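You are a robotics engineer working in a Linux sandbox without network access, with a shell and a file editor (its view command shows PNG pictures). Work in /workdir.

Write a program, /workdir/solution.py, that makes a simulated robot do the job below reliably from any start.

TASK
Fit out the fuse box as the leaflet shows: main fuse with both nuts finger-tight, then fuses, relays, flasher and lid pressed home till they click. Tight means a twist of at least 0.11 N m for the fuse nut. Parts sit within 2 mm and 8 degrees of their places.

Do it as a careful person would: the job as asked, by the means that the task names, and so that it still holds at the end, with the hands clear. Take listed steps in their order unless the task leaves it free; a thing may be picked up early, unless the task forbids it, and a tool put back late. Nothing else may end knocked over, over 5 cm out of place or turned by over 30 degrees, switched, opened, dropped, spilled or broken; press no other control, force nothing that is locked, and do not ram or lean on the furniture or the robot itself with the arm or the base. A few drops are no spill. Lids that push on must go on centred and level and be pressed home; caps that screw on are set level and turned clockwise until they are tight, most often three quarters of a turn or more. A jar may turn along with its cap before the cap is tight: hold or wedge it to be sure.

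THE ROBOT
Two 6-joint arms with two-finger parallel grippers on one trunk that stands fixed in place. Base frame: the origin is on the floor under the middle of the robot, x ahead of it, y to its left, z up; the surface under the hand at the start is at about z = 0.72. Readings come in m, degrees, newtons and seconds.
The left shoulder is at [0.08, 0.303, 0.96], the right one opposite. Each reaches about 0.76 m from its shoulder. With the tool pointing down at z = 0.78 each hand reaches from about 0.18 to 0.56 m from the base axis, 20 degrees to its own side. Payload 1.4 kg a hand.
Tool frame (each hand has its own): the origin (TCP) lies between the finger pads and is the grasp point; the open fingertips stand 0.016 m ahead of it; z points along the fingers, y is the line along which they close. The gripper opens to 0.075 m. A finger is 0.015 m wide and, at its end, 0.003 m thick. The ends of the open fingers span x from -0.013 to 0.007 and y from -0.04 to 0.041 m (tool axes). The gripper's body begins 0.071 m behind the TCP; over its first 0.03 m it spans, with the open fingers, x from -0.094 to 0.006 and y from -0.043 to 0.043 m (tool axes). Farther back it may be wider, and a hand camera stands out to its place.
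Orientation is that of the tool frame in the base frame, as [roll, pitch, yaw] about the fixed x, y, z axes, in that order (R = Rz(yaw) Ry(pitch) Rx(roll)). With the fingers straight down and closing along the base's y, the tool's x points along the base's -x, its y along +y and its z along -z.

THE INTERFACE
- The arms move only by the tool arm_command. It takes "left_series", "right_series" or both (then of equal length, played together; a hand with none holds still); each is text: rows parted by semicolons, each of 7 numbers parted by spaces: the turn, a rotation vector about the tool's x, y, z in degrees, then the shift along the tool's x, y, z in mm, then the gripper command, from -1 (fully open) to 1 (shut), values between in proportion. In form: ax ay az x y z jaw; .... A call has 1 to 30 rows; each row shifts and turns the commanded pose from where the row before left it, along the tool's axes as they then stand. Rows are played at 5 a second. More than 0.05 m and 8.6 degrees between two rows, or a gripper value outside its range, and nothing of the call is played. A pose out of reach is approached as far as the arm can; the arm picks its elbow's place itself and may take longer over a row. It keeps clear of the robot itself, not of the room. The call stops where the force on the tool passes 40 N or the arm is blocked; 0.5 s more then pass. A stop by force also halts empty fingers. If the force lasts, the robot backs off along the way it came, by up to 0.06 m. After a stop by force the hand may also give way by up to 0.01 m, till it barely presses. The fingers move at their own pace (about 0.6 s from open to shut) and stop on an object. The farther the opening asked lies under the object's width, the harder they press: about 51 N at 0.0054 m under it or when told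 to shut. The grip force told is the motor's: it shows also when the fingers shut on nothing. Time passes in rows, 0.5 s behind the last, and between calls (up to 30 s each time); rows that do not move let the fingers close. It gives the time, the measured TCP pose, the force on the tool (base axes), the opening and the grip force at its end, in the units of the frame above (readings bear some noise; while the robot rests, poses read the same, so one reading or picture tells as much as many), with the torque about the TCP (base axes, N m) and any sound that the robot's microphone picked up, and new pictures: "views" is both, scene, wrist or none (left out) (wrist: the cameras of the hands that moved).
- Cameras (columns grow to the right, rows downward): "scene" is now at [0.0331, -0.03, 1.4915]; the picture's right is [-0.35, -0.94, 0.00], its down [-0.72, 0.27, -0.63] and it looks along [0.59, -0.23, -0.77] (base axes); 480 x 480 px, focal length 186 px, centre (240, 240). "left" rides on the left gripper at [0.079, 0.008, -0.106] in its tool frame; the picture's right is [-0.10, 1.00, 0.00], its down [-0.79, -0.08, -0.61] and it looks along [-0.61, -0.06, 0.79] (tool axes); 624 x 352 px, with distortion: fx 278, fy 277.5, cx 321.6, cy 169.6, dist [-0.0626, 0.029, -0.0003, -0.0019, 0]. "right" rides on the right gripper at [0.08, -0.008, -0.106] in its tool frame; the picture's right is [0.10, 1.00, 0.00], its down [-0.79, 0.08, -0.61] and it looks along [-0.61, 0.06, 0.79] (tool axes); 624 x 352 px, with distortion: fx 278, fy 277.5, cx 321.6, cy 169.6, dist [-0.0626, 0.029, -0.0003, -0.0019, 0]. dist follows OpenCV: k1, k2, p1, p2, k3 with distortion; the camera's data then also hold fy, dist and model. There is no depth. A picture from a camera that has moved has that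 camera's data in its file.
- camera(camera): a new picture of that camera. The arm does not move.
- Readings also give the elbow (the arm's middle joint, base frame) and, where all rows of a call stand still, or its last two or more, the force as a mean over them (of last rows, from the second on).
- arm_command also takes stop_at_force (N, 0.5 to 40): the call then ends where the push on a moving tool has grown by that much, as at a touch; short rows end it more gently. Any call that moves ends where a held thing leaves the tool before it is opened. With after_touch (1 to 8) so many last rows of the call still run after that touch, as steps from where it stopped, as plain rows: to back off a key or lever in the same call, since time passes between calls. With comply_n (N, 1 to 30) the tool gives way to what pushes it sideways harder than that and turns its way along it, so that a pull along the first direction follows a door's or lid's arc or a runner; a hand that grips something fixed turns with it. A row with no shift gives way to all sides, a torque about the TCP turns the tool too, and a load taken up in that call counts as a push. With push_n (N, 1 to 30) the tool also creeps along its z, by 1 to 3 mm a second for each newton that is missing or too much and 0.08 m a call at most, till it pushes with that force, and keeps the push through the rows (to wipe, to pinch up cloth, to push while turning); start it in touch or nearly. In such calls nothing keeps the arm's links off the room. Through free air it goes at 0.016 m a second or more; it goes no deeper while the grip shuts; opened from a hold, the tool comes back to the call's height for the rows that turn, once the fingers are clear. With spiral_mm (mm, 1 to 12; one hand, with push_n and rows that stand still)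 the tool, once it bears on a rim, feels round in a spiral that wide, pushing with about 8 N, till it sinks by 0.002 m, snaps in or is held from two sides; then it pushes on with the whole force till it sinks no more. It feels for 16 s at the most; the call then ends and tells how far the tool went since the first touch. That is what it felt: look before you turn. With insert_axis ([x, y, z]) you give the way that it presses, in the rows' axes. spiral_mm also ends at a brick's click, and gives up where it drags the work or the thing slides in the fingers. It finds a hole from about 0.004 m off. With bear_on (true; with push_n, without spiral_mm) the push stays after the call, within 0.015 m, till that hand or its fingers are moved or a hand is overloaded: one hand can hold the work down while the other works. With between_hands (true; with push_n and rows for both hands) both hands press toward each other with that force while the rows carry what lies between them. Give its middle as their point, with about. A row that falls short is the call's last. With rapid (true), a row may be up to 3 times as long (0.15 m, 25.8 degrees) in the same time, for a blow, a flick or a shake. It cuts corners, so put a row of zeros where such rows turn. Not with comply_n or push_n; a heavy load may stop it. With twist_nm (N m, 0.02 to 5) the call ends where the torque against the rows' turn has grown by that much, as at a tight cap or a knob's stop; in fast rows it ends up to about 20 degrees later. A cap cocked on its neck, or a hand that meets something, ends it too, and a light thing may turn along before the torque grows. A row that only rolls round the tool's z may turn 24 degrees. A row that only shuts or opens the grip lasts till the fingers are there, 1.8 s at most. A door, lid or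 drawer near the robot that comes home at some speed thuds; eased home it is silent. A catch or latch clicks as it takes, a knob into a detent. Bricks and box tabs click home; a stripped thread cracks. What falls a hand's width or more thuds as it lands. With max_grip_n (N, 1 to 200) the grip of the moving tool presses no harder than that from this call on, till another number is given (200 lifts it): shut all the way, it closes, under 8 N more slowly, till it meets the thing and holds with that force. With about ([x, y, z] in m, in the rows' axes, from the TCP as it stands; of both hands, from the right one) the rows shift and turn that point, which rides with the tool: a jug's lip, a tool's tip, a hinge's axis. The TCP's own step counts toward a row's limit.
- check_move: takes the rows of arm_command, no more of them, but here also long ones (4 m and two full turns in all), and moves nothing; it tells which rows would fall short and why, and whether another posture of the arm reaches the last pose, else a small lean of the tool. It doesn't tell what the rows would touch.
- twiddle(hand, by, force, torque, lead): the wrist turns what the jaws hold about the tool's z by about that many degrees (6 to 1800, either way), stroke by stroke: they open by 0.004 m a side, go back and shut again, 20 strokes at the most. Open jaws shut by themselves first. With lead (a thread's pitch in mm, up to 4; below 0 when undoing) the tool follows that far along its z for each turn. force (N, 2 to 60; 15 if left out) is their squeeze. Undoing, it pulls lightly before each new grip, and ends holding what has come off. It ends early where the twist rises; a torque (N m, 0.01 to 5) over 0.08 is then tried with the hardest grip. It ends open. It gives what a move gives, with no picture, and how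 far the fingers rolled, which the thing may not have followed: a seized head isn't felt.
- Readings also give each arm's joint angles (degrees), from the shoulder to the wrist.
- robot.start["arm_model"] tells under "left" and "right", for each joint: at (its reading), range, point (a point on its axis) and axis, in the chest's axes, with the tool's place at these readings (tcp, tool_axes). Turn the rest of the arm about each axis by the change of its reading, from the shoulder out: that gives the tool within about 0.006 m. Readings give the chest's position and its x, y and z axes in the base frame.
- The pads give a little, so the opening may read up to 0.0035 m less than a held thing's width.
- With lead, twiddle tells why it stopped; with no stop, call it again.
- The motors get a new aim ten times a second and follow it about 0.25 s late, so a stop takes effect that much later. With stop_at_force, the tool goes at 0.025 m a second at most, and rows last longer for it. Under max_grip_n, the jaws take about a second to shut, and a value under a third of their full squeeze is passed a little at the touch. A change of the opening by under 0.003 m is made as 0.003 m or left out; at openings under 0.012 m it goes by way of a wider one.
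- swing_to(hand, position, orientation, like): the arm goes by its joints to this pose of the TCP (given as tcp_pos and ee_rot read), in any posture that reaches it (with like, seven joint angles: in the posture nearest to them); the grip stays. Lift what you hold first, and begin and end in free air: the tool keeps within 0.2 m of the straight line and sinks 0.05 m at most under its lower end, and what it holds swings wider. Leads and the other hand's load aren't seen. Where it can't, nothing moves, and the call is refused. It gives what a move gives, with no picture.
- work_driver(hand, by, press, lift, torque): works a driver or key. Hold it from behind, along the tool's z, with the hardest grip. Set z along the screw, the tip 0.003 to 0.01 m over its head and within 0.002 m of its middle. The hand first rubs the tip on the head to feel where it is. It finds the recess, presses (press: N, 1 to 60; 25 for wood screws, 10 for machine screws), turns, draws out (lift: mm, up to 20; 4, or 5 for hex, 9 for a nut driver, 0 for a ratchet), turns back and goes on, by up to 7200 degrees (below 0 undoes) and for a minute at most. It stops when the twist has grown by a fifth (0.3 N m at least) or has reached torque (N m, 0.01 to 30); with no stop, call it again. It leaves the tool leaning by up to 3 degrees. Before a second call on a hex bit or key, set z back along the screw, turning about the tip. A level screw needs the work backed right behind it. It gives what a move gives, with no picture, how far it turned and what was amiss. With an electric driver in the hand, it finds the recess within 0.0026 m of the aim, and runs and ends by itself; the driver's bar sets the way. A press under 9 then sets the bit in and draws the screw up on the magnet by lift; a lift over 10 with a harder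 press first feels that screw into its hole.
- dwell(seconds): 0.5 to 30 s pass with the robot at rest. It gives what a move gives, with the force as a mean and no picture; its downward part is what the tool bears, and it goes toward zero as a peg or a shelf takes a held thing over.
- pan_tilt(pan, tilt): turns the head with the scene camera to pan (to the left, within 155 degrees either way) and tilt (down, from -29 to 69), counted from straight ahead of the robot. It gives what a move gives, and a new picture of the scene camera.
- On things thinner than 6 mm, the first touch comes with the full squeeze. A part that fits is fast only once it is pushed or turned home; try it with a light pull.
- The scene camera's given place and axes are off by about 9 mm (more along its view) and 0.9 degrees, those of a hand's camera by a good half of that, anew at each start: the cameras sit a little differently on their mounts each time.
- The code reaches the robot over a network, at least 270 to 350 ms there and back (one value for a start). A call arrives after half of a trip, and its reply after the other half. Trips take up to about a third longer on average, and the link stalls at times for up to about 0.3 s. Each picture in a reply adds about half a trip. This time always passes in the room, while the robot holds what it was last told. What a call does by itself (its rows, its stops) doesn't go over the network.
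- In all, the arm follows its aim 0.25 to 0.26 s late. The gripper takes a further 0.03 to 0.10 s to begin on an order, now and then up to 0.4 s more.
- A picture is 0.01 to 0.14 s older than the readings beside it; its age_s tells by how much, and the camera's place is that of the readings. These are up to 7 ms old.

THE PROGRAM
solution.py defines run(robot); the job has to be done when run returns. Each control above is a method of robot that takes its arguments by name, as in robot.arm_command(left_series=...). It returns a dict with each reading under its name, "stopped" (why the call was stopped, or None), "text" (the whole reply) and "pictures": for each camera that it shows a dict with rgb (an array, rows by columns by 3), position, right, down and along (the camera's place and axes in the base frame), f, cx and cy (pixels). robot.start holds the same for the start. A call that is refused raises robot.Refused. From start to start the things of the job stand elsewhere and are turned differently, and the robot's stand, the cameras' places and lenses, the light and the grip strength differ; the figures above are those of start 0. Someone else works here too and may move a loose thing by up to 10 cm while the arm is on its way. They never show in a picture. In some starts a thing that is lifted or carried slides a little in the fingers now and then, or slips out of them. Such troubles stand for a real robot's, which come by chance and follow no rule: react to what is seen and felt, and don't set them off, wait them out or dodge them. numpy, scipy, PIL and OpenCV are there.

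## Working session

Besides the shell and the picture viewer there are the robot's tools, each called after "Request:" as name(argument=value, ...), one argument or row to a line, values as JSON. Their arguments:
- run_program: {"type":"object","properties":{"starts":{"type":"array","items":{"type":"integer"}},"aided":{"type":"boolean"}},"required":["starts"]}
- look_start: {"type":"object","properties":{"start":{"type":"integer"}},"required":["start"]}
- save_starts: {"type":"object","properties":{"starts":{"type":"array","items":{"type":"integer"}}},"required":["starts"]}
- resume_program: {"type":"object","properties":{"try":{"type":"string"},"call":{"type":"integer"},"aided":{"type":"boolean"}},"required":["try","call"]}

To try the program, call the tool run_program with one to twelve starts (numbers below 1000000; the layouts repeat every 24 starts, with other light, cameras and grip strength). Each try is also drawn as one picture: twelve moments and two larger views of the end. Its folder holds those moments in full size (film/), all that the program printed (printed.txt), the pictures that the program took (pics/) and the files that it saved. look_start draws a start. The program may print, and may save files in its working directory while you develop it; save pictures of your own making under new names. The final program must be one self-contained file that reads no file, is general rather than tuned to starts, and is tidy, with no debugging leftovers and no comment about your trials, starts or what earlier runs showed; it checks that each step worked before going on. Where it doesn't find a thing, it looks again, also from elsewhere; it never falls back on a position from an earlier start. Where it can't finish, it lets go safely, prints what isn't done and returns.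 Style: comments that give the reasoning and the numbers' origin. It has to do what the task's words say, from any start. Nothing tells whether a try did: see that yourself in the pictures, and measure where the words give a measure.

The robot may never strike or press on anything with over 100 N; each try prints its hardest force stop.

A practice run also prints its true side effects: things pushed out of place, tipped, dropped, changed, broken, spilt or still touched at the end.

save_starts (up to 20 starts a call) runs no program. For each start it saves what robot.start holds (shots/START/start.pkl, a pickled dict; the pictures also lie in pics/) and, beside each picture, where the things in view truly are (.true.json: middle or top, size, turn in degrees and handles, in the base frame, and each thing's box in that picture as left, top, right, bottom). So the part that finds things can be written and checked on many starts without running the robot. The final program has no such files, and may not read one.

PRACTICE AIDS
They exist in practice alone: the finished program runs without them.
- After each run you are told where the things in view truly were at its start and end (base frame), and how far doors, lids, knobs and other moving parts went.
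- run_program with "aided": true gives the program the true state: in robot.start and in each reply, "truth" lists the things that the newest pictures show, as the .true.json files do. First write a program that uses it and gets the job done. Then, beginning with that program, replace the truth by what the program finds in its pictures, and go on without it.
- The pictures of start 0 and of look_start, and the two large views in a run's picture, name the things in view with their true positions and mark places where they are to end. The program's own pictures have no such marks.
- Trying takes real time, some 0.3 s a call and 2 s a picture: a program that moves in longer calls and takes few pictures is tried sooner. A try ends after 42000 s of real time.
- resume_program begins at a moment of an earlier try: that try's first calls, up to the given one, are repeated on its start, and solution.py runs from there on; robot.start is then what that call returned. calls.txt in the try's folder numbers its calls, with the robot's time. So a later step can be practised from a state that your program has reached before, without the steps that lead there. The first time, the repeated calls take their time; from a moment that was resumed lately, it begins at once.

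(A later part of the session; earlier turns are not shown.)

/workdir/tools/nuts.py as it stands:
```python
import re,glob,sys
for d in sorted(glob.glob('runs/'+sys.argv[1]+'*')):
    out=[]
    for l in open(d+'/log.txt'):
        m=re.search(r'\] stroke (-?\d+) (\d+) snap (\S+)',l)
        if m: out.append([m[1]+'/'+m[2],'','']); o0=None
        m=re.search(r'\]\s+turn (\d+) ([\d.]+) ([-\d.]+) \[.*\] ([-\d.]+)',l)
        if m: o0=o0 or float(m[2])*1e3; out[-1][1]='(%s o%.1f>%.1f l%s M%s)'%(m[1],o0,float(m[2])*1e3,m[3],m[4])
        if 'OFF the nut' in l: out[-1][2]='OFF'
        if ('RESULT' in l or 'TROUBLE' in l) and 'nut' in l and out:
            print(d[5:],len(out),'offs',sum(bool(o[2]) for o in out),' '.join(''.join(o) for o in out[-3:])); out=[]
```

Request:
run_program(
  starts=[108,109,110,111,112,113,114,115,116,117],
)

```text
start 108: the program ran to its end; ended at 14492 s after 7418 calls; force stops 0; side effects: fb main is still touched; picture: runs/070_start108/film.png
truly, at the start (base frame, m): main fuse middle [0.539, 0.206, 0.726], turned 22.0 degrees; ten amp fuse middle [0.317, -0.158, 0.722], turned 65.0 degrees; fifteen amp fuse middle [0.675, -0.315, 0.722], turned -158.0 degrees; twenty amp fuse middle [0.48, 0.077, 0.722], turned 140.0 degrees; ten amp fuse middle [0.479, 0.032, 0.722], turned 174.0 degrees; thirty amp fuse middle [0.404, 0.074, 0.722], turned -160.0 degrees; fifteen amp fuse middle [0.69, -0.41, 0.722], turned -9.0 degrees; five amp fuse middle [0.344, -0.219, 0.722], turned 79.0 degrees; twenty amp fuse middle [0.392, -0.404, 0.722], turned 65.0 degrees; horn relay middle [0.42, -0.037, 0.734], turned 60.0 degrees; fan relay middle [0.763, -0.31, 0.734], turned -35.0 degrees; pump relay middle [0.736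, 0.055, 0.734], turned 80.0 degrees; flasher unit middle [0.34, -0.289, 0.734], turned -89.0 degrees; cartridge fuse middle [0.398, -0.288, 0.726], turned 83.0 degrees; fuse nut middle [0.459, -0.073, 0.725], turned -160.0 degrees; fuse nut middle [0.578, 0.315, 0.725], turned -161.0 degrees
truly, at the end (base frame, m): main fuse middle [0.586, -0.077, 0.757], turned 75.0 degrees; ten amp fuse middle [0.572, 0.043, 0.751], turned -105.0 degrees; fifteen amp fuse middle [0.547, -0.054, 0.751], turned -105.0 degrees; twenty amp fuse middle [0.562, 0.004, 0.751], turned -105.0 degrees; ten amp fuse middle [0.557, -0.015, 0.751], turned 75.0 degrees; thirty amp fuse middle [0.552, -0.034, 0.751], turned 75.0 degrees; fifteen amp fuse middle [0.567, 0.024, 0.751], turned -105.0 degrees; five amp fuse middle [0.542, -0.073, 0.751], turned -105.0 degrees; twenty amp fuse middle [0.537, -0.092, 0.751], turned 75.0 degrees; horn relay middle [0.656, 0.021, 0.755], turned -105.0 degrees; fan relay middle [0.644, -0.024, 0.756], turned -105.0 degrees; pump relay middle [0.632, -0.07, 0.755], turned -105.0 degrees; flasher unit middle [0.621, -0.114, 0.756], turned 76.0 degrees; cartridge fuse middle [0.616, 0.036, 0.747], turned -104.0 degrees; cartridge fuse middle [0.606, -0.001, 0.747], turned -104.0 degrees; fuse nut middle [0.58, -0.102, 0.758], turned 136.0 degrees
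time

start 109: the program ran to its end; ended at 5205 s after 2435 calls; force stops 0; side effects: none; picture: runs/070_start109/film.png
truly, at the start (base frame, m): main fuse middle [0.376, 0.2, 0.726], turned -178.0 degrees; ten amp fuse middle [0.329, -0.136, 0.722], turned 7.0 degrees; fifteen amp fuse middle [0.369, -0.544, 0.722], turned 38.0 degrees; twenty amp fuse middle [0.208, -0.335, 0.722], turned 168.0 degrees; ten amp fuse middle [0.299, -0.267, 0.722], turned -149.0 degrees; thirty amp fuse middle [0.375, -0.253, 0.722], turned -71.0 degrees; fifteen amp fuse middle [0.357, -0.084, 0.722], turned -138.0 degrees; five amp fuse middle [0.6, -0.353, 0.722], turned 171.0 degrees; twenty amp fuse middle [0.26, -0.241, 0.722], turned -6.0 degrees; horn relay middle [0.63, -0.278, 0.734], turned -147.0 degrees; fan relay middle [0.601, -0.054, 0.734], turned -71.0 degrees; pump relay middle [0.263, -0.388, 0.734], turned -62.0 degrees; flasher unit middle [0.616, -0.423, 0.734], turned -151.0 degrees; cartridge fuse middle [0.608, -0.517, 0.726], turned -93.0 degrees; cartridge fuse middle [0.424, -0.581, 0.726], turned 57.0 degrees; fuse nut middle [0.636, -0.219, 0.725], turned 61.0 degrees
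truly, at the end (base frame, m): main fuse middle [0.488, -0.189, 0.757], turned -96.0 degrees; ten amp fuse middle [0.456, -0.072, 0.751], turned 84.0 degrees; ten amp fuse middle [0.45, -0.132, 0.751], turned 84.0 degrees; fifteen amp fuse middle [0.454, -0.092, 0.751], turned 84.0 degrees; twenty amp fuse middle [0.452, -0.112, 0.751], turned 84.0 degrees; horn relay middle [0.543, -0.081, 0.755], turned -95.0 degrees; fan relay middle [0.538, -0.128, 0.755], turned -96.0 degrees; pump relay middle [0.533, -0.175, 0.755], turned -96.0 degrees; flasher unit middle [0.528, -0.22, 0.756], turned 83.0 degrees; fuse box lid middle [0.493, -0.146, 0.772], turned -96.0 degrees; fuse block middle [0.476, -0.401, 0.728], turned -96.0 degrees; short lead boot middle [0.492, 0.518, 0.728], turned 174.0 degrees; long lead boot middle [0.534, 0.46, 0.728], turned -6.0 degrees; long lead boot middle [0.577, 0.455, 0.728], turned -6.0 degrees; long lead boot middle [0.621, 0.451, 0.728], turned -6.0 degrees
The fuse box is fitted out.

start 110: the program ran to its end; ended at 4929 s after 2308 calls; force stops 1, the hardest at 40 N; side effects: none; picture: runs/070_start110/film.png
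truly, at the start (base frame, m): main fuse middle [0.333, 0.08, 0.726], turned -50.0 degrees; ten amp fuse middle [0.586, -0.444, 0.722], turned 81.0 degrees; fifteen amp fuse middle [0.351, -0.243, 0.722], turned 98.0 degrees; twenty amp fuse middle [0.322, -0.435, 0.722], turned -143.0 degrees; ten amp fuse middle [0.359, -0.364, 0.722], turned -154.0 degrees; thirty amp fuse middle [0.631, -0.44, 0.722], turned 154.0 degrees; fifteen amp fuse middle [0.66, -0.122, 0.722], turned 5.0 degrees; five amp fuse middle [0.601, -0.357, 0.722], turned 22.0 degrees; twenty amp fuse middle [0.603, -0.181, 0.722], turned -48.0 degrees; horn relay middle [0.308, -0.212, 0.734], turned -86.0 degrees; fan relay middle [0.439, -0.208, 0.737], turned -95.0 degrees; pump relay middle [0.631, -0.261, 0.734], turned -97.0 degrees; flasher unit middle [0.272, -0.347, 0.734], turned 89.0 degrees; cartridge fuse middle [0.343, -0.017, 0.726], turned -57.0 degrees; fuse nut middle [0.309, 0.185, 0.725], turned 128.0 degrees; fuse nut middle [0.347, 0.27, 0.725], turned 52.0 degrees
truly, at the end (base frame, m): ten amp fuse middle [0.459, -0.014, 0.751], turned 85.0 degrees; fifteen amp fuse middle [0.45, -0.114, 0.751], turned 85.0 degrees; twenty amp fuse middle [0.447, -0.154, 0.751], turned 85.0 degrees; ten amp fuse middle [0.454, -0.074, 0.751], turned 85.0 degrees; thirty amp fuse middle [0.452, -0.094, 0.751], turned 85.0 degrees; fifteen amp fuse middle [0.458, -0.034, 0.751], turned 85.0 degrees; five amp fuse middle [0.448, -0.134, 0.751], turned 85.0 degrees; twenty amp fuse middle [0.456, -0.054, 0.751], turned 85.0 degrees; horn relay middle [0.546, -0.022, 0.755], turned -95.0 degrees; fan relay middle [0.542, -0.069, 0.755], turned -95.0 degrees; pump relay middle [0.538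, -0.116, 0.755], turned -95.0 degrees; flasher unit middle [0.533, -0.162, 0.756], turned 86.0 degrees; cartridge fuse middle [0.503, -0.014, 0.747], turned -95.0 degrees; cartridge fuse middle [0.5, -0.052, 0.747], turned -95.0 degrees; fuse box lid middle [0.497, -0.088, 0.772], turned -95.0 degrees; fuse block middle [0.484, -0.343, 0.728], turned -95.0 degrees
The fuse box is fitted out.

start 111: the program ran to its end; ended at 5694 s after 2697 calls; force stops 0; side effects: none; picture: runs/070_start111/film.png
truly, at the start (base frame, m): main fuse middle [0.376, 0.064, 0.726], turned -144.0 degrees; ten amp fuse middle [0.642, -0.288, 0.722], turned 74.0 degrees; fifteen amp fuse middle [0.565, -0.274, 0.722], turned 8.0 degrees; twenty amp fuse middle [0.553, -0.011, 0.722], turned 56.0 degrees; thirty amp fuse middle [0.288, -0.266, 0.722], turned -169.0 degrees; fifteen amp fuse middle [0.361, -0.172, 0.722], turned -107.0 degrees; five amp fuse middle [0.573, -0.338, 0.722], turned 91.0 degrees; twenty amp fuse middle [0.362, -0.563, 0.722], turned -40.0 degrees; fan relay middle [0.651, -0.206, 0.734], turned 179.0 degrees; pump relay middle [0.324, -0.424, 0.734], turned -12.0 degrees; flasher unit middle [0.503, -0.556, 0.734], turned -77.0 degrees; cartridge fuse middle [0.384, -0.051, 0.726], turned -80.0 degrees; fuse nut middle [0.521, 0.036, 0.725], turned -136.0 degrees; fuse nut middle [0.316, 0.139, 0.725], turned -55.0 degrees; fuse box lid middle [0.68, 0.098, 0.749], turned -106.0 degrees; fuse block middle [0.443, -0.382, 0.728], turned -104.0 degrees
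truly, at the end (base frame, m): main fuse middle [0.485, -0.174, 0.757], turned -104.0 degrees; ten amp fuse middle [0.454, -0.111, 0.751], turned 76.0 degrees; fifteen amp fuse middle [0.445, -0.15, 0.751], turned 76.0 degrees; ten amp fuse middle [0.469, -0.053, 0.751], turned 76.0 degrees; thirty amp fuse middle [0.45, -0.131, 0.751], turned 76.0 degrees; fifteen amp fuse middle [0.465, -0.073, 0.751], turned 76.0 degrees; five amp fuse middle [0.44, -0.17, 0.751], turned 76.0 degrees; twenty amp fuse middle [0.459, -0.092, 0.751], turned 76.0 degrees; horn relay middle [0.554, -0.074, 0.755], turned -104.0 degrees; fan relay middle [0.542, -0.12, 0.755], turned -104.0 degrees; pump relay middle [0.531, -0.165, 0.755], turned -103.0 degrees; flasher unit middle [0.52, -0.21, 0.756], turned -103.0 degrees; cartridge fuse middle [0.513, -0.06, 0.747], turned -103.0 degrees; fuse box lid middle [0.495, -0.132, 0.772], turned -104.0 degrees; fuse block middle [0.443, -0.382, 0.728], turned -104.0 degrees; short lead boot middle [0.585, 0.526, 0.728], turned 166.0 degrees
The fuse box is fitted out.

start 112: the program ran to its end; ended at 6053 s after 2785 calls; force stops 0; side effects: none; picture: runs/070_start112/film.png
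truly, at the start (base frame, m): main fuse middle [0.53, 0.153, 0.726], turned -71.0 degrees; ten amp fuse middle [0.379, -0.106, 0.722], turned 24.0 degrees; fifteen amp fuse middle [0.238, -0.396, 0.722], turned 1.0 degrees; twenty amp fuse middle [0.376, -0.153, 0.722], turned 73.0 degrees; ten amp fuse middle [0.621, -0.393, 0.722], turned -115.0 degrees; thirty amp fuse middle [0.494, -0.071, 0.726], turned 63.0 degrees; fifteen amp fuse middle [0.706, -0.488, 0.722], turned -125.0 degrees; five amp fuse middle [0.599, -0.34, 0.722], turned -142.0 degrees; twenty amp fuse middle [0.351, -0.266, 0.722], turned 45.0 degrees; horn relay middle [0.643, -0.495, 0.734], turned 9.0 degrees; fan relay middle [0.619, -0.556, 0.734], turned -134.0 degrees; pump relay middle [0.255, -0.274, 0.734], turned 126.0 degrees; flasher unit middle [0.457, -0.645, 0.734], turned -120.0 degrees; cartridge fuse middle [0.297, -0.541, 0.726], turned -82.0 degrees; cartridge fuse middle [0.204, -0.358, 0.726], turned 138.0 degrees; fuse nut middle [0.346, -0.191, 0.725], turned 33.0 degrees
truly, at the end (base frame, m): main fuse middle [0.493, -0.243, 0.757], turned 75.0 degrees; twenty amp fuse middle [0.444, -0.258, 0.751], turned 75.0 degrees; horn relay middle [0.563, -0.144, 0.755], turned -104.0 degrees; fan relay middle [0.551, -0.19, 0.755], turned -104.0 degrees; pump relay middle [0.54, -0.235, 0.755], turned -104.0 degrees; flasher unit middle [0.528, -0.28, 0.756], turned 77.0 degrees; fuse nut middle [0.487, -0.267, 0.758], turned -139.0 degrees; fuse box lid middle [0.504, -0.201, 0.772], turned 76.0 degrees; fuse block middle [0.449, -0.451, 0.728], turned -105.0 degrees; short lead boot middle [0.601, 0.456, 0.728], turned 165.0 degrees; long lead boot middle [0.633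, 0.392, 0.728], turned -15.0 degrees
The fuse box is fitted out.

start 113: the program ran to its end; ended at 5178 s after 2503 calls; force stops 0; side effects: none; picture: runs/070_start113/film.png
truly, at the start (base frame, m): main fuse middle [0.294, 0.214, 0.726], turned 113.0 degrees; ten amp fuse middle [0.285, -0.235, 0.722], turned -101.0 degrees; twenty amp fuse middle [0.373, -0.473, 0.722], turned -36.0 degrees; thirty amp fuse middle [0.356, -0.044, 0.722], turned 75.0 degrees; fifteen amp fuse middle [0.533, -0.312, 0.722], turned 21.0 degrees; five amp fuse middle [0.404, 0.153, 0.722], turned -18.0 degrees; twenty amp fuse middle [0.548, -0.147, 0.722], turned 10.0 degrees; horn relay middle [0.371, -0.407, 0.734], turned 69.0 degrees; fan relay middle [0.607, -0.028, 0.734], turned -65.0 degrees; pump relay middle [0.481, -0.414, 0.734], turned -13.0 degrees; flasher unit middle [0.552, -0.236, 0.734], turned -59.0 degrees; cartridge fuse middle [0.598, -0.126, 0.726], turned 62.0 degrees; cartridge fuse middle [0.252, -0.176, 0.726], turned 37.0 degrees; fuse nut middle [0.415, 0.277, 0.725], turned 112.0 degrees; fuse nut middle [0.311, 0.045, 0.725], turned 58.0 degrees; fuse box lid middle [0.599, 0.267, 0.749], turned 78.0 degrees
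truly, at the end (base frame, m): main fuse middle [0.457, -0.052, 0.757], turned 78.0 degrees; ten amp fuse middle [0.439, 0.069, 0.751], turned -103.0 degrees; fifteen amp fuse middle [0.434, 0.049, 0.751], turned -103.0 degrees; twenty amp fuse middle [0.43, 0.03, 0.751], turned -103.0 degrees; ten amp fuse middle [0.426, 0.01, 0.751], turned 77.0 degrees; thirty amp fuse middle [0.421, -0.009, 0.751], turned 77.0 degrees; fifteen amp fuse middle [0.417, -0.029, 0.751], turned 77.0 degrees; five amp fuse middle [0.413, -0.048, 0.751], turned 77.0 degrees; twenty amp fuse middle [0.408, -0.068, 0.751], turned 77.0 degrees; horn relay middle [0.524, 0.049, 0.755], turned -103.0 degrees; fan relay middle [0.513, 0.004, 0.755], turned -103.0 degrees; pump relay middle [0.503, -0.042, 0.755], turned -103.0 degrees; flasher unit middle [0.493, -0.087, 0.756], turned 77.0 degrees; cartridge fuse middle [0.483, 0.063, 0.747], turned -103.0 degrees; cartridge fuse middle [0.474, 0.026, 0.747], turned -103.0 degrees; fuse nut middle [0.462, -0.027, 0.758], turned 23.0 degrees
The fuse box is fitted out.

start 114: the program ran to its end; ended at 5325 s after 2544 calls; force stops 0; side effects: none; picture: runs/070_start114/film.png
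truly, at the start (base frame, m): main fuse middle [0.247, 0.086, 0.726], turned 18.0 degrees; ten amp fuse middle [0.69, 0.168, 0.722], turned 16.0 degrees; fifteen amp fuse middle [0.655, 0.092, 0.722], turned 23.0 degrees; twenty amp fuse middle [0.729, 0.094, 0.722], turned -153.0 degrees; ten amp fuse middle [0.72, -0.011, 0.722], turned -135.0 degrees; thirty amp fuse middle [0.505, 0.116, 0.727], turned -50.0 degrees; fifteen amp fuse middle [0.507, 0.097, 0.722], turned 60.0 degrees; five amp fuse middle [0.339, -0.009, 0.722], turned 12.0 degrees; twenty amp fuse middle [0.364, -0.082, 0.722], turned -170.0 degrees; horn relay middle [0.613, 0.202, 0.734], turned -125.0 degrees; fan relay middle [0.277, 0.04, 0.734], turned -108.0 degrees; pump relay middle [0.508, 0.248, 0.734], turned 11.0 degrees; flasher unit middle [0.353, 0.078, 0.734], turned -55.0 degrees; cartridge fuse middle [0.441, -0.114, 0.726], turned -134.0 degrees; cartridge fuse middle [0.692, 0.018, 0.726], turned 86.0 degrees; fuse nut middle [0.373, 0.038, 0.725], turned 146.0 degrees
truly, at the end (base frame, m): main fuse middle [0.426, 0.16, 0.757], turned -60.0 degrees; ten amp fuse middle [0.33, 0.236, 0.751], turned -60.0 degrees; fifteen amp fuse middle [0.381, 0.15, 0.751], turned -60.0 degrees; twenty amp fuse middle [0.35, 0.201, 0.751], turned -60.0 degrees; ten amp fuse middle [0.361, 0.184, 0.751], turned -60.0 degrees; thirty amp fuse middle [0.371, 0.167, 0.751], turned -60.0 degrees; fifteen amp fuse middle [0.34, 0.218, 0.751], turned -60.0 degrees; five amp fuse middle [0.391, 0.132, 0.751], turned -60.0 degrees; twenty amp fuse middle [0.401, 0.115, 0.752], turned -60.0 degrees; horn relay middle [0.406, 0.28, 0.755], turned -60.0 degrees; fan relay middle [0.429,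 0.239, 0.755], turned -59.0 degrees; pump relay middle [0.453, 0.198, 0.755], turned -59.0 degrees; flasher unit middle [0.476, 0.159, 0.756], turned -59.0 degrees; cartridge fuse middle [0.366, 0.262, 0.747], turned 121.0 degrees; cartridge fuse middle [0.386, 0.229, 0.747], turned 121.0 degrees; fuse nut middle [0.438, 0.139, 0.758], turned -156.0 degrees
The fuse box is fitted out.

start 115: the program ran to its end; ended at 5598 s after 2569 calls; force stops 0; side effects: none; picture: runs/070_start115/film.png
truly, at the start (base frame, m): main fuse middle [0.439, 0.184, 0.726], turned -123.0 degrees; ten amp fuse middle [0.355, -0.168, 0.722], turned 13.0 degrees; fifteen amp fuse middle [0.645, -0.278, 0.722], turned -122.0 degrees; twenty amp fuse middle [0.47, -0.179, 0.73], turned -10.0 degrees; ten amp fuse middle [0.375, -0.099, 0.722], turned -147.0 degrees; thirty amp fuse middle [0.408, -0.182, 0.722], turned 172.0 degrees; fifteen amp fuse middle [0.427, -0.134, 0.722], turned -130.0 degrees; five amp fuse middle [0.3, -0.295, 0.722], turned 164.0 degrees; twenty amp fuse middle [0.643, -0.188, 0.722], turned 89.0 degrees; horn relay middle [0.652, -0.402, 0.734], turned 152.0 degrees; fan relay middle [0.4, -0.015, 0.734], turned 173.0 degrees; pump relay middle [0.374, -0.383, 0.734], turned 45.0 degrees; flasher unit middle [0.272, -0.126, 0.734], turned 119.0 degrees; cartridge fuse middle [0.506, -0.476, 0.726], turned 95.0 degrees; cartridge fuse middle [0.656, -0.137, 0.726], turned 35.0 degrees; fuse nut middle [0.678, -0.001, 0.725], turned -171.0 degrees
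truly, at the end (base frame, m): main fuse middle [0.521, -0.117, 0.757], turned -100.0 degrees; ten amp fuse middle [0.487, -0.057, 0.751], turned 80.0 degrees; ten amp fuse middle [0.497, 0.002, 0.751], turned -100.0 degrees; thirty amp fuse middle [0.484, -0.076, 0.751], turned 80.0 degrees; fifteen amp fuse middle [0.494, -0.017, 0.751], turned -100.0 degrees; twenty amp fuse middle [0.491, -0.037, 0.751], turned 80.0 degrees; horn relay middle [0.583, -0.013, 0.755], turned -101.0 degrees; fan relay middle [0.575, -0.06, 0.755], turned -101.0 degrees; pump relay middle [0.566, -0.106, 0.755], turned -101.0 degrees; flasher unit middle [0.558, -0.151, 0.756], turned -99.0 degrees; fuse box lid middle [0.528, -0.075, 0.772], turned -101.0 degrees; fuse block middle [0.492, -0.327, 0.728], turned -100.0 degrees
The fuse box is fitted out.

start 116: the program ran to its end; ended at 5582 s after 2624 calls; force stops 0; side effects: none; picture: runs/070_start116/film.png
truly, at the start (base frame, m): main fuse middle [0.431, 0.236, 0.726], turned -125.0 degrees; ten amp fuse middle [0.423, -0.47, 0.722], turned 98.0 degrees; fifteen amp fuse middle [0.574, -0.508, 0.722], turned 16.0 degrees; twenty amp fuse middle [0.67, -0.073, 0.722], turned 155.0 degrees; ten amp fuse middle [0.315, -0.223, 0.722], turned 175.0 degrees; fifteen amp fuse middle [0.335, -0.437, 0.722], turned -60.0 degrees; five amp fuse middle [0.441, -0.23, 0.722], turned -134.0 degrees; twenty amp fuse middle [0.661, -0.208, 0.722], turned 2.0 degrees; horn relay middle [0.291, -0.333, 0.734], turned -3.0 degrees; fan relay middle [0.612, -0.106, 0.734], turned -123.0 degrees; pump relay middle [0.474, -0.517, 0.734], turned 88.0 degrees; flasher unit middle [0.682, -0.299, 0.734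], turned -26.0 degrees; cartridge fuse middle [0.592, -0.228, 0.726], turned -45.0 degrees; cartridge fuse middle [0.496, 0.022, 0.729], turned 116.0 degrees; fuse nut middle [0.535, 0.061, 0.725], turned 32.0 degrees; fuse nut middle [0.371, -0.053, 0.725], turned -79.0 degrees
truly, at the end (base frame, m): main fuse middle [0.497, -0.145, 0.757], turned -96.0 degrees; ten amp fuse middle [0.466, -0.028, 0.751], turned -96.0 degrees; twenty amp fuse middle [0.461, -0.068, 0.751], turned 84.0 degrees; fifteen amp fuse middle [0.463, -0.048, 0.751], turned 84.0 degrees; horn relay middle [0.552, -0.037, 0.755], turned -96.0 degrees; fan relay middle [0.547, -0.084, 0.755], turned -96.0 degrees; pump relay middle [0.542, -0.131, 0.755], turned -96.0 degrees; flasher unit middle [0.537, -0.176, 0.756], turned -97.0 degrees; fuse box lid middle [0.502, -0.102, 0.772], turned 84.0 degrees; fuse block middle [0.485, -0.357, 0.728], turned -96.0 degrees; short lead boot middle [0.501, 0.562, 0.728], turned 174.0 degrees; long lead boot middle [0.543, 0.504, 0.728], turned -6.0 degrees; long lead boot middle [0.586, 0.499, 0.728], turned -6.0 degrees
The fuse box is fitted out.

start 117: the program ran to its end; ended at 5410 s after 2556 calls; force stops 1, the hardest at 40 N; side effects: none; picture: runs/070_start117/film.png
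truly, at the start (base frame, m): main fuse middle [0.245, -0.103, 0.726], turned 138.0 degrees; ten amp fuse middle [0.323, -0.217, 0.722], turned -110.0 degrees; fifteen amp fuse middle [0.572, -0.157, 0.722], turned 148.0 degrees; twenty amp fuse middle [0.33, -0.066, 0.722], turned -176.0 degrees; ten amp fuse middle [0.334, -0.272, 0.722], turned 93.0 degrees; thirty amp fuse middle [0.599, -0.344, 0.722], turned 105.0 degrees; fifteen amp fuse middle [0.55, -0.291, 0.722], turned 166.0 degrees; five amp fuse middle [0.628, -0.198, 0.722], turned -41.0 degrees; twenty amp fuse middle [0.263, -0.348, 0.722], turned -1.0 degrees; horn relay middle [0.261, -0.489, 0.734], turned 178.0 degrees; fan relay middle [0.533, -0.561, 0.734], turned -86.0 degrees; pump relay middle [0.277, -0.188, 0.734], turned 168.0 degrees; flasher unit middle [0.553, -0.208, 0.734], turned 100.0 degrees; cartridge fuse middle [0.476, -0.558, 0.726], turned 39.0 degrees; cartridge fuse middle [0.577, -0.405, 0.726], turned 149.0 degrees; fuse nut middle [0.671, -0.138, 0.725], turned -115.0 degrees
truly, at the end (base frame, m): main fuse middle [0.454, -0.181, 0.757], turned -98.0 degrees; ten amp fuse middle [0.428, -0.062, 0.751], turned 81.0 degrees; fifteen amp fuse middle [0.413, -0.161, 0.751], turned 81.0 degrees; twenty amp fuse middle [0.406, -0.2, 0.751], turned 81.0 degrees; ten amp fuse middle [0.419, -0.121, 0.751], turned 81.0 degrees; thirty amp fuse middle [0.416, -0.141, 0.751], turned 81.0 degrees; fifteen amp fuse middle [0.425, -0.082, 0.751], turned 81.0 degrees; five amp fuse middle [0.41, -0.181, 0.751], turned 81.0 degrees; twenty amp fuse middle [0.422, -0.102, 0.751], turned 81.0 degrees; horn relay middle [0.514, -0.076, 0.755], turned -99.0 degrees; fan relay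 middle [0.507, -0.122, 0.755], turned -99.0 degrees; pump relay middle [0.5, -0.168, 0.755], turned -99.0 degrees; flasher unit middle [0.493, -0.214, 0.756], turned 81.0 degrees; cartridge fuse middle [0.473, -0.065, 0.747], turned -99.0 degrees; cartridge fuse middle [0.467, -0.103, 0.747], turned 81.0 degrees; fuse box lid middle [0.461, -0.138, 0.772], turned 81.0 degrees
The fuse box is fitted out.
```

```bash
cd /workdir; tools/st 070 | cut -c1-1500
```

```text
070_start108 calls 7396 sim 14489 |found@435 DDD|gathered@540 PLP...=mainfus PLP !673/190[fingers missed left nut] PLPLPLP !825/213[left nut or block is not where it was] P.36 !1088/343[left nut did not go in] LPLPLP.6sxsxsxsxsxsxsxsxsxsxsxsxsxsxsxsxsxsxsxsxsxsxsxsxsxsxsxsxsxsxsxsxsxsxsxsxsxsxsxsxsxsxsxsxsxsxsxsxsxsxsxsxsxsxsxsxsxsxsxsx !2324/887[left nut does not tighten] sxsxsxsxsxsxsxsxsxsxsxsxsxsxsxsxsxsxsxsxsxsxsxsxsxsxsxsxsxsxsxsxsxsxsxsxsxsxsxsxsxsxsxsxsxsxsxsxsxsxsxsxsxsxsxsxsxsxsxsx !3457/1408[left nut does not tighten] P..s25=rightnu PLPM !4076/1668[30 A cartridge may be held wrong way round] LPoPoPM.5=30Acart PLPM.5=40Acart PM.12=hornrel PLPM.13=fanrela PLPM.5=pumprel PLP !4820/1923[left arm was stopped: stopped in row 8 (left hand): held thi] PLPM.5=flasher PLPM.4=10A#1 PLPM.10=15A#2 PM.15=20A#3 PM.5=10A#4 PM.5=30A#5 PLPM.5=15A#6 PM.27=5A#7 PLPM.5=20A#8 sxsxsxsxsxsxsxsxsxsxsxsxsxsxsxsxsxsxsxsxsxsxsxsxsxsxsxsxsxsxsxsxsxsxsxsxsxsxsxsxsxsxsxsxsxsxsxsxsxsxsxsxsxsxsxsxsxsxsxsx !7095/2916[left nut does not tighten]
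070_start109 calls 2411 sim 5194 |found@430 |gathered@430 PLP..=mainfus P..s13=leftnut PLP..s13=rightnu PLPM.5=30Acart PLPM.5=40Acart PLPM.5=hornrel PLPM.5=fanrela PLPM.5=pumprel PLPM.5=flasher PM.5=10A#1 PM.5=15A#2 PLPM.5=20A#3 PLPM.5=10A#4 PLPM.5=30A#5 PLPM.5=15A#6 PLPM.5=5A#7 PLPM.5=20A#8 PLP.10=lid
070_start110 calls 2284 sim 4918 |found@259 PL|gathered@299 P...=mainfus P..s13=leftnut PLP.5s13=rightnu PLPM.5=30Acart PM.5=40Acart PM.5=hornrel PLPM.5=fanrela PLPM.5=pumprel PLPM.9=flasher PLPM.6=10A#1 PLPM.5=15A#2 PLPM.5=20A#3 PLPM.5=10A#4 PLPM.5=30A#5 PLPM.5=15A#6 PLPM.4=5A#7 PLPM.5=20A#8 PLP.9=lid
070_start111 calls 2673 sim 5684 |found@264 |gathered@264 P.5=mainfus P..s13=leftnut PLP..s13xs=rightnu PLPM.5=30Acart PM.15=40Acart PLPM.5=hornrel PLPM.5=fanrela PLPM !1413/400[right hand missed pump relay] LPM !1512/410[right hand missed pump relay] LPM.5=pumprel PLPM !1687/442[left arm was stopped: stopped in row 29 (left hand): held th] PLPM.5=flasher PLPM.4=10A#1 PLPM.4=15A#2 PLPM.5=20A#3 PLPM.5=10A#4 PLPM.4=30A#5 PLPM.4=15A#6 PLPM.5=5A#7 PLPM.4=20A#8 PLP.9=lid
070_start112 calls 2761 sim 6042 |found@418 |gathered@418 PLP..=mainfus P..s13=leftnut PLP..s13=rightnu PLPM.5=30Acart PLPM !1225/360[left arm was stopped: stopped in row 10 (left hand): held th] PLPM.5=40Acart PLPM.5=hornrel PLPM.6=fanrela PLPM.11=pumprel PLPM.25=flasher PM.5=10A#1 PLPM.5=15A#2 PLPM.5=20A#3 PLPM.4=10A#4 PLPM.5=30A#5 PLPM.4=15A#6 PLPM.5=5A#7 PLPM.5=20A#8 PLP.9=lid
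070_start113 calls 2479 sim 5168 |found@430 |gathered@430 PLP...=mainfus P..s14=leftnut P..s12=rightnu PLPM.5=30Acart PLPM.5=40Acart PM.5=hornrel PLPM.5=fanrela PM.5=pumprel PLPM.13=flasher PM.5=10A#1 PM.5=15A#2 PLPM.6=20A#3 PLPM.5=10A#4 PM.4=30A#5 PLPM.5=15A#6 PLPM.5=5A#7 PLPM.4=20A#8 P.8=lid
070_start114 calls 2516 sim 5315 |found@260 DPLDDD|gathered@432 P...=mainfus P..s12xs=leftnut PLP.8s15=rightnu PM.5=30Acart PLPM.5=40Acart PLPM.5=hornrel PLPM.5=fanrela PLPM.5=pumprel PM.5=flasher PLPM.5=10A#1 PM.5=15A#2 PLPM.5=20A#3 PLPM.5=10A#4 PLPM.5=30A#5 PLPLPM.4=15A#6 PLPM.5=5A#7 PM.4=20A#8 P.9=lid
070_start115 calls 2542 sim 5587 |found@266 D|gathered@296 PLP..=mainfus PLP..s14=leftnut PLP..s14=rightnu PLPM.5=30Acart PLPM !1135/330[40 A cartridge may be held wrong way round] LPM.5=40Acart PLPM.5=hornrel PLPM.5=fanrela PLPM.5=pumprel PLPM.6=flasher PM.4=10A#1 P !1713/487[right arm was stopped: stopped in row 4 (right hand): held t] PM.4=15A#2 PLPM.5=20A#3 PLPM.5=10A#4 PLPM.4=30A#5 PLPM.4=15A#6 PLPM.5=5A#7 DDPLPM.5=20A#8 PLP.9=lid
070_start116 calls 2599 sim 5571 |found@258 D|gathered@287 PLP.4=mainfus P..s13=leftnut PLP.5s13=rightnu PLPoPoPM.5=30Acart PLPM.4=40Acart PM !1159/325[horn relay may be held wrong way round] LPM.25=hornrel PLPM.6=fanrela PLPM.5=pumprel PL !1625/475[right arm was stopped: stopped in row 6 (right hand): held t] PM.5=flasher PM.5=10A#1 PLPM.5=15A#2 PLPM.5=20A#3 PLPM.5=10A#4 PLPM.5=30A#5 PLPM.5=15A#6 PLPM.4=5A#7 PLPM.4=20A#8 PLP.9=lid
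070_start117 calls 2531 sim 5399 |found@259 D|gathered@290 P...=mainfus PLP..s13=leftnut PLP..s11xs5=rightnu PLPM.4=30Acart PLPM.5=40Acart PLPM.5=hornrel PLPM.5=fanrela PLPM.5=pumprel PLPM.6=flasher PLPM.5=10A#1 PLP !1740/485[15 A#2 or block is not where it was] PM.5=15A#2 PLPM.5=20A#3 PLPM.4=10A#4 PLPM.5=30A#5 PLPM.5=15A#6 PLP !2279/616[5 A#7 or block is not where it was] PM.4=5A#7 PM.5=20A#8 PLP.8=lid
```

```bash
cd /workdir; python3 tools/nuts.py 070 | cut -c1-220
```

```text
070_start108 60 offs 60 -20/80OFF 20/35OFF 0/20OFF
070_start108 60 offs 60 -20/80OFF 20/35OFF 0/20OFF
070_start108 25 offs 0 2115/40(35 o12.2>12.2 l0.34 M-0.03) 2175/40(35 o13.7>13.9 l0.82 M-0.01) 2235/40(25 o12.2>13.2 l0.98 M0.12)
070_start108 60 offs 60 -20/80OFF 20/35OFF 0/20OFF
070_start109 13 offs 0 1810/170(125 o12.2>12.2 l0.27 M0.04) 1990/170(165 o12.2>11.9 l1.75 M0.22) 2165/50(5 o13.3>13.3 l2.00 M0.21)
070_start109 13 offs 0 1820/170(125 o11.9>11.9 l0.52 M0.06) 2000/170(165 o12.2>12.2 l1.67 M0.12) 2160/125(5 o12.2>12.2 l1.68 M0.27)
070_start110 13 offs 0 1805/175(125 o12.0>12.0 l0.35 M0.01) 1985/170(165 o12.0>12.3 l1.37 M0.12) 2160/60(15 o13.2>13.8 l1.11 M0.1)
070_start110 13 offs 0 1810/170(125 o12.0>12.0 l0.28 M0.03) 1990/170(165 o12.0>12.0 l1.08 M0.09) 2170/40(15 o13.2>13.8 l1.10 M0.12)
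070_start111 13 offs 0 1800/180(125 o12.1>12.1 l0.45 M0.03) 1985/170(165 o12.1>12.1 l1.35 M0.15) 2160/60(15 o12.5>13.3 l1.24 M0.24)
070_start111 14 offs 1 1990/170(165 o12.1>12.1 l0.94 M0.08) 2170/45(25 o13.3>13.7 l-0.07 M-0.09)OFF 2160/115(15 o12.1>12.9 l1.99 M0.19)
070_start112 13 offs 0 1810/170(125 o12.3>12.3 l0.25 M0.06) 1990/170(165 o11.9>12.3 l1.26 M0.13) 2165/50(5 o13.3>13.3 l1.91 M0.14)
070_start112 13 offs 0 1815/175(125 o12.3>12.3 l0.19 M0.01) 2000/165(165 o11.9>12.3 l0.86 M0.13) 2175/30(15 o13.6>14.0 l0.93 M0.13)
070_start113 14 offs 0 1980/175(175 o12.0>12.0 l0.59 M0.03) 2165/50(15 o12.0>12.3 l1.76 M0.16) 2175/40(15 o12.3>12.9 l1.99 M0.17)
070_start113 12 offs 0 1615/180(125 o12.0>12.0 l0.07 M-0.02) 1800/175(125 o12.0>12.0 l0.06 M0.02) 1975/180(175 o12.0>12.9 l1.42 M0.22)
070_start114 13 offs 1 1870/170(165 o12.2>12.2 l0.29 M0.08) 2050/170(115 o12.0>12.4 l1.00 M0.22)OFF 2170/45(5 o13.7>13.7 l0.99 M0.11)
070_start114 15 offs 0 2045/50(45 o12.2>12.2 l0.23 M0.01) 2105/50(45 o12.2>12.2 l0.73 M0.03) 2165/50(15 o13.0>13.3 l1.71 M0.14)
070_start115 14 offs 0 1985/170(165 o11.9>12.2 l0.27 M0.05) 2165/50(5 o12.5>12.5 l1.73 M0.16) 2170/45(5 o12.5>12.5 l2.06 M0.19)
070_start115 14 offs 0 1985/170(165 o11.9>11.9 l0.61 M0.05) 2165/50(25 o12.2>12.5 l1.96 M0.26) 2185/150(5 o12.5>12.5 l1.69 M0.13)
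070_start116 13 offs 0 1805/175(125 o12.0>12.0 l0.49 M-0.03) 1985/170(165 o12.0>12.2 l1.00 M0.1) 2165/50(5 o13.3>13.3 l1.76 M0.21)
070_start116 13 offs 0 1810/170(125 o12.2>12.2 l0.55 M0.03) 1990/170(165 o12.0>12.2 l0.89 M0.04) 2170/40(5 o13.1>13.1 l1.74 M0.17)
070_start117 13 offs 0 1805/175(125 o11.9>11.9 l0.09 M0.03) 1990/165(165 o11.9>11.9 l1.09 M0.06) 2165/50(5 o13.3>13.3 l1.97 M0.21)
070_start117 16 offs 1 2040/125(125 o12.2>12.2 l0.83 M0.07) 2160/120(5 o12.2>12.2 l1.72 M0.22) 2160/120(5 o12.2>12.2 l1.61 M0.17)
```

```bash
cd /workdir; ls -l --time-style=+%H:%M runs/070_*/log.txt | awk '{print $6,$7}'; tools/l 070_start108 560 1290 'settled\|box\|lid \[\|pressed' 170 | grep -av 'cand [a-z]* \(blade\|relay\|cartridge\|flasher\|main\|lid\)' | awk '!/ at /{print; n=0} / at /{if (n++<1) print}' | head -120
```

```text
12:22 runs/070_start108/log.txt
09:47 runs/070_start109/log.txt
09:41 runs/070_start110/log.txt
09:59 runs/070_start111/log.txt
10:05 runs/070_start112/log.txt
09:51 runs/070_start113/log.txt
09:54 runs/070_start114/log.txt
09:59 runs/070_start115/log.txt
09:58 runs/070_start116/log.txt
09:54 runs/070_start117/log.txt
[560 163 1296] settled 9 [0.19 -0.11 0.39] elbow 71
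[562 163 1300] shut left 0.017 0.0180
[563 163 1302] LAY main fuse [0.32 -0.02 0.73] [-0 -0 1]
[567 163 1312] settled 1 [-0.13 -0.35 -0.14] elbow 91
[570 163 1318] PICK main fuse right [0 0 1] [-1 0 0] 48 0 0.0120 0.0340
[575 164 1334] locate main fuse 0.70 shown 1.00 True [-1.19 1.69 0.17] [0.01 -0.03 0.22]
[579 164 1342] settled 3 [-0.38 -0.57 0.07] elbow 145
[580 165 1343] locate main fuse 0.72 shown 1.00 True [0.04 0.14 0.06] [-0.23 0.06 0.14]
[586 165 1352] settled 5 [0.62 -0.34 -0.14] elbow 143
[588 165 1357] shut right 0.017 0.0180
[594 167 1372] held right 3.11 [0.22 0 0.05]
[594 167 1372] checkpoint above main fuse
[597 168 1376] box [1 2 3 9 11 12 13 14] [-0.53 0.65 0.33 0.03 -0.15 0.02]
[598 169 1378] box [1 2 3 9 10 11 12 13 14] [-0.85 1.29 0.33 0.09 -0.13 0.03]
[599 170 1380] box [2 3 9 10 11 12 13 14] [-1.07 0.91 0.3 -0 -0.19 0.05]
[600 171 1382] box [1 2 3 9 11 12 13 14] [-0.52 0.73 0.33 0.06 -0.18 -0.07]
[601 172 1383] box [1 2 3 9 10 11 12 13 14] [-1.11 0.75 0.45 0.01 -0.17 -0.06]
[602 173 1384] box [1 2 3 9 10 11 12 13 14] [-0.87 0.24 0.24 0.02 -0.18 -0.1 ]
[603 174 1386] box [1 2 3 10 11 12 13 14] [-0.76 0.76 0.45 0.04 -0.2 -0.1 ]
[604 175 1388] box [1 3 10 11 12 13 14] [-1.28 0.99 0.7 0.08 -0.22 -0.04]
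[605 176 1390] box [1 2 3 10 11 12 13 14] [-1.52 1.5 0.51 0.03 -0.21 -0.01]
[606 177 1392] box [1 3 10 11 12 13 14] [-1.22 0.97 0.62 0.05 -0.22 -0.02]
[607 178 1394] box [1 2 3 10 11 12 13 14] [-0.72 0.97 0.47 0.03 -0.22 -0.09]
[608 179 1396] box [1 2 3 9 11 12 13 14] [-1.01 1 0.61 0.05 -0.23 0.04]
[609 180 1397] box [1 2 3 9 11 12 13 14] [-0.98 0.69 0.52 0.03 -0.24 0.01]
[610 181 1398] box [1 2 3 9 10 11 12 13 14] [-1.45 1.4 0.44 0.04 -0.19 0.06]
[611 182 1400] box [1 2 3 9 11 12 13 14] [-1.51 1.3 0.53 0.06 -0.13 0.13]
[611 182 1400] settled 14 [0.12 -0.08 0.08] elbow 59
[613 183 1404] box [1 2 3 9 10 11 12 13 14] [-0.7 0.58 0.63 0.04 -0.25 -0.09]
[613 183 1404] at [-0.29 -0.06 14.18] [-0.09 0.33 0.37] [2.86 -0.01 0.09] 
[614 183 1407] pressed 3.0 [1.02 0.87 1.1 ]
[616 184 1409] box [2 3 10 11 12 13 14] [-0.72 0.17 0.01 -0.01 -0.05 0.19]
[616 184 1409] at [-0.28 -1.6 6.96] [-0.54 0.28 -0.15] [0.82 0.62 0.19] 
[617 184 1412] pressed 3.0 [0.46 1.11 1.43]
[619 185 1414] box [3 11 12 13 14] [-1.95 1.91 0.24 -0.03 0.08 0.82]
[619 185 1414] at [-0.12 -2.39 -0.17] [-0.56 0.13 -0.69] [1.68 0.24 -0.78] 
[621 186 1418] RESULT main fuse
[621 186 1418] checkpoint done main fuse
[621 186 1418] PICK left nut left [0 -0 1] [0.87 0.5 0 ] 15 0 0.0100 0.0290
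[626 187 1434] locate left nut 0.97 shown 1.00 True [-1.05 -1.68 -0.12] [-0.12 0.14 6.15]
[627 187 1437] settled 0 [0.39 0.73 0.96] elbow 54
[628 188 1438] locate left nut 0.95 shown 1.00 True [0.2 0.34 0.03] [-0.06 0.15 2.24]
[632 188 1444] settled 3 [-0.13 0.26 -0.32] elbow 53
[634 188 1449] shut left 0.0122 0.0130
[635 188 1451] LAY left nut [0.32 0 0.73] [0 -0 1]
[640 188 1466] settled 1 [0.19 -0.46 -0.39] elbow 97
[643 188 1472] PICK left nut right [0 0 1] [0 -1 0] 40 0 0.0100 0.0290
[649 189 1492] locate left nut 0.82 shown 1.00 True [-0.51 1.23 0.34] [-0.22 -0.07 -1.88]
[654 189 1500] settled 4 [-0.12 -0.65 -0.34] elbow 117
[655 190 1501] locate left nut 0.83 shown 1.00 True [-0.56 -0.46 -0.09] [-0.24 0 3.76]
[670 190 1526] settled 14 [-0.93 0.71 0.56] elbow 114
[672 190 1530] shut right 0.0092 0.0130
[673 190 1532] TROUBLE the fingers missed the left nut 
[673 190 1532] checkpoint trouble
[688 193 1563] faces nut [0.67 2.25 0.67 3.22]
[688 193 1563] faces nut [0.48 1.27 0.39 1.35]
[688 193 1563] faces nut [0.48 1.3 0.29 1.22]
[688 193 1563] faces nut [0.07 2.71 -0.03 2.21]
[688 193 1563] cand neutral nut 0.61 [-281.52 -27.46 -21.36] True -0.02
[691 194 1569] faces nut [0.69 2.13 0.66 2.62]
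[691 194 1569] faces nut [0.48 1.27 0.39 1.35]
[691 194 1569] faces nut [0.08 1.72 0.05 2.07]
[691 194 1569] faces nut [0.48 1.3 0.29 1.22]
[691 194 1569] cand neutral nut 0.60 [-282.24 -28.11 -21.34] True -0.02
[691 194 1569] FOUND left nut 0.60 [0.32 0.01 0.73] [-0 1 0]
[691 194 1569] PICK left nut left [0 1 -0] [0 0 -1] 40 0 0.0110 0.0260
[695 195 1581] locate left nut 0.71 shown 1.00 True [1.03 0.55 -0.08] [0.02 0.02 -2.38]
[700 195 1590] settled 4 [-0.89 -0.06 0.19] elbow 132
[701 196 1591] locate left nut 0.65 shown 1.00 True [0.23 0.25 -0.07] [0.02 0 -3.15]
[706 196 1599] settled 4 [0.41 0.08 -0.01] elbow 130
[707 196 1601] shut left 0.0092 0.0100
[708 196 1603] LAY left nut [0.32 0 0.73] [-0.87 0.5 0 ]
[711 196 1611] settled 0 [0.11 0.61 -0.37] elbow 87
[724 199 1640] faces nut [0.8 2.17 0.76 2.63]
[724 199 1640] cand neutral nut 0.56 [-276.98 -35.99 -21.4 ] True -0.04
[727 200 1646] faces nut [0.8 2.1 0.76 2.58]
[727 200 1646] cand neutral nut 0.57 [-277.14 -35.78 -21.41] True -0.04
[727 200 1646] FOUND left nut 0.57 [0.32 0 0.73] [-0 1 -0]
[727 200 1646] PICK left nut right [0 1 -0] [1 0 0] -40 0 0.0110 0.0310
[732 201 1661] locate left nut 0.78 shown 1.00 True [-0.33 0.59 0.01] [0.2 0.23 -1.51]
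[736 201 1668] settled 3 [0.34 -0.19 1.01] elbow 82
[737 202 1669] locate left nut 0.65 shown 1.00 True [-2.15 -2.5 -0 ] [0.12 0.13 5.59]
[756 202 1697] settled 18 [0.05 -1.61 -0.81] elbow 76
[757 202 1698] shut right 0.0141 0.0150
[758 202 1701] LAY left nut [0.32 0 0.73] [0 -0 1]
[766 202 1719] settled 5 [-0.07 1.56 -0.43] elbow 138
[779 205 1751] faces nut [0.71 2 0.68 2.04]
[779 205 1751] faces nut [0.52 1.28 0.4 1.31]
[779 205 1751] faces nut [0.4 1.26 0.34 1.21]
[779 205 1751] faces nut [0 0 -0.1 1.82]
[779 205 1751] cand neutral nut 0.57 [-278.04 -35.09 -21.37] True -0.04
[782 206 1757] faces nut [0.76 1.75 0.75 2.54]
[782 206 1757] faces nut [0.52 1.28 0.4 1.31]
[782 206 1757] faces nut [0.4 1.26 0.34 1.21]
[782 206 1757] faces nut [0 0 -0.1 0 ]
[782 206 1757] cand neutral nut 0.59 [-277.89 -34.95 -21.39] True -0.04
[782 206 1757] FOUND left nut 0.59 [0.32 0 0.73] [-0 1 -0]
[782 206 1757] PICK left nut right [0 1 -0] [-1 0 0] 40 0 0.0110 0.0310
[787 207 1775] locate left nut 0.86 shown 1.00 False [1.15 2.47 0.71] [0 0 2.49]
[789 207 1779] settled 1 [0.23 1.09 0.83] elbow 135
[790 208 1780] locate left nut 0.72 shown 1.00 True [0.8 -0.12 0.14] [-0.09 0.01 1.33]
[797 208 1791] settled 6 [0.21 0.48 0.07] elbow 133
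[798 208 1793] shut right 0.0139 0.0150
[799 208 1795] LAY left nut [0.32 0 0.75] [0 -0 1]
[805 208 1811] settled 2 [0.3 -0.17 -0.23] elbow 98
[818 211 1840] faces nut [0.66 1.81 0.63 3.01]
[818 211 1840] faces nut [0.45 1.65 0.42 1.61]
[818 211 1840] faces nut [0.46 1.29 0.46 1.4 ]
[818 211 1840] faces nut [0 0 0.03 2.51]
[818 211 1840] faces nut [0.15 1.94 -0.1 1.24]
[818 211 1840] cand neutral nut 0.60 [-256.29 -16.59 -21.37] True -0.02
[821 212 1846] faces nut [0.66 1.77 0.64 2.84]
[821 212 1846] faces nut [0.45 1.65 0.42 1.61]
[821 212 1846] faces nut [0.46 1.29 0.46 1.4 ]
[821 212 1846] faces nut [0.11 2.15 0.03 2.47]
[821 212 1846] faces nut [0 1.89 -0.1 2.14]
[821 212 1846] cand neutral nut 0.61 [-256.11 -16.57 -21.39] True -0.02
[821 212 1846] FOUND left nut 0.61 [0.35 0.01 0.73] [0 1 -0]
[821 212 1846] PICK left nut left [0 1 -0] [-1 0 0] 40 0 0.0110 0.0310
[825 213 1858] locate left nut 0.00 shown 1.00 True [1.66 -0.67 -0.06] [0.22 0.04 17.85]
```

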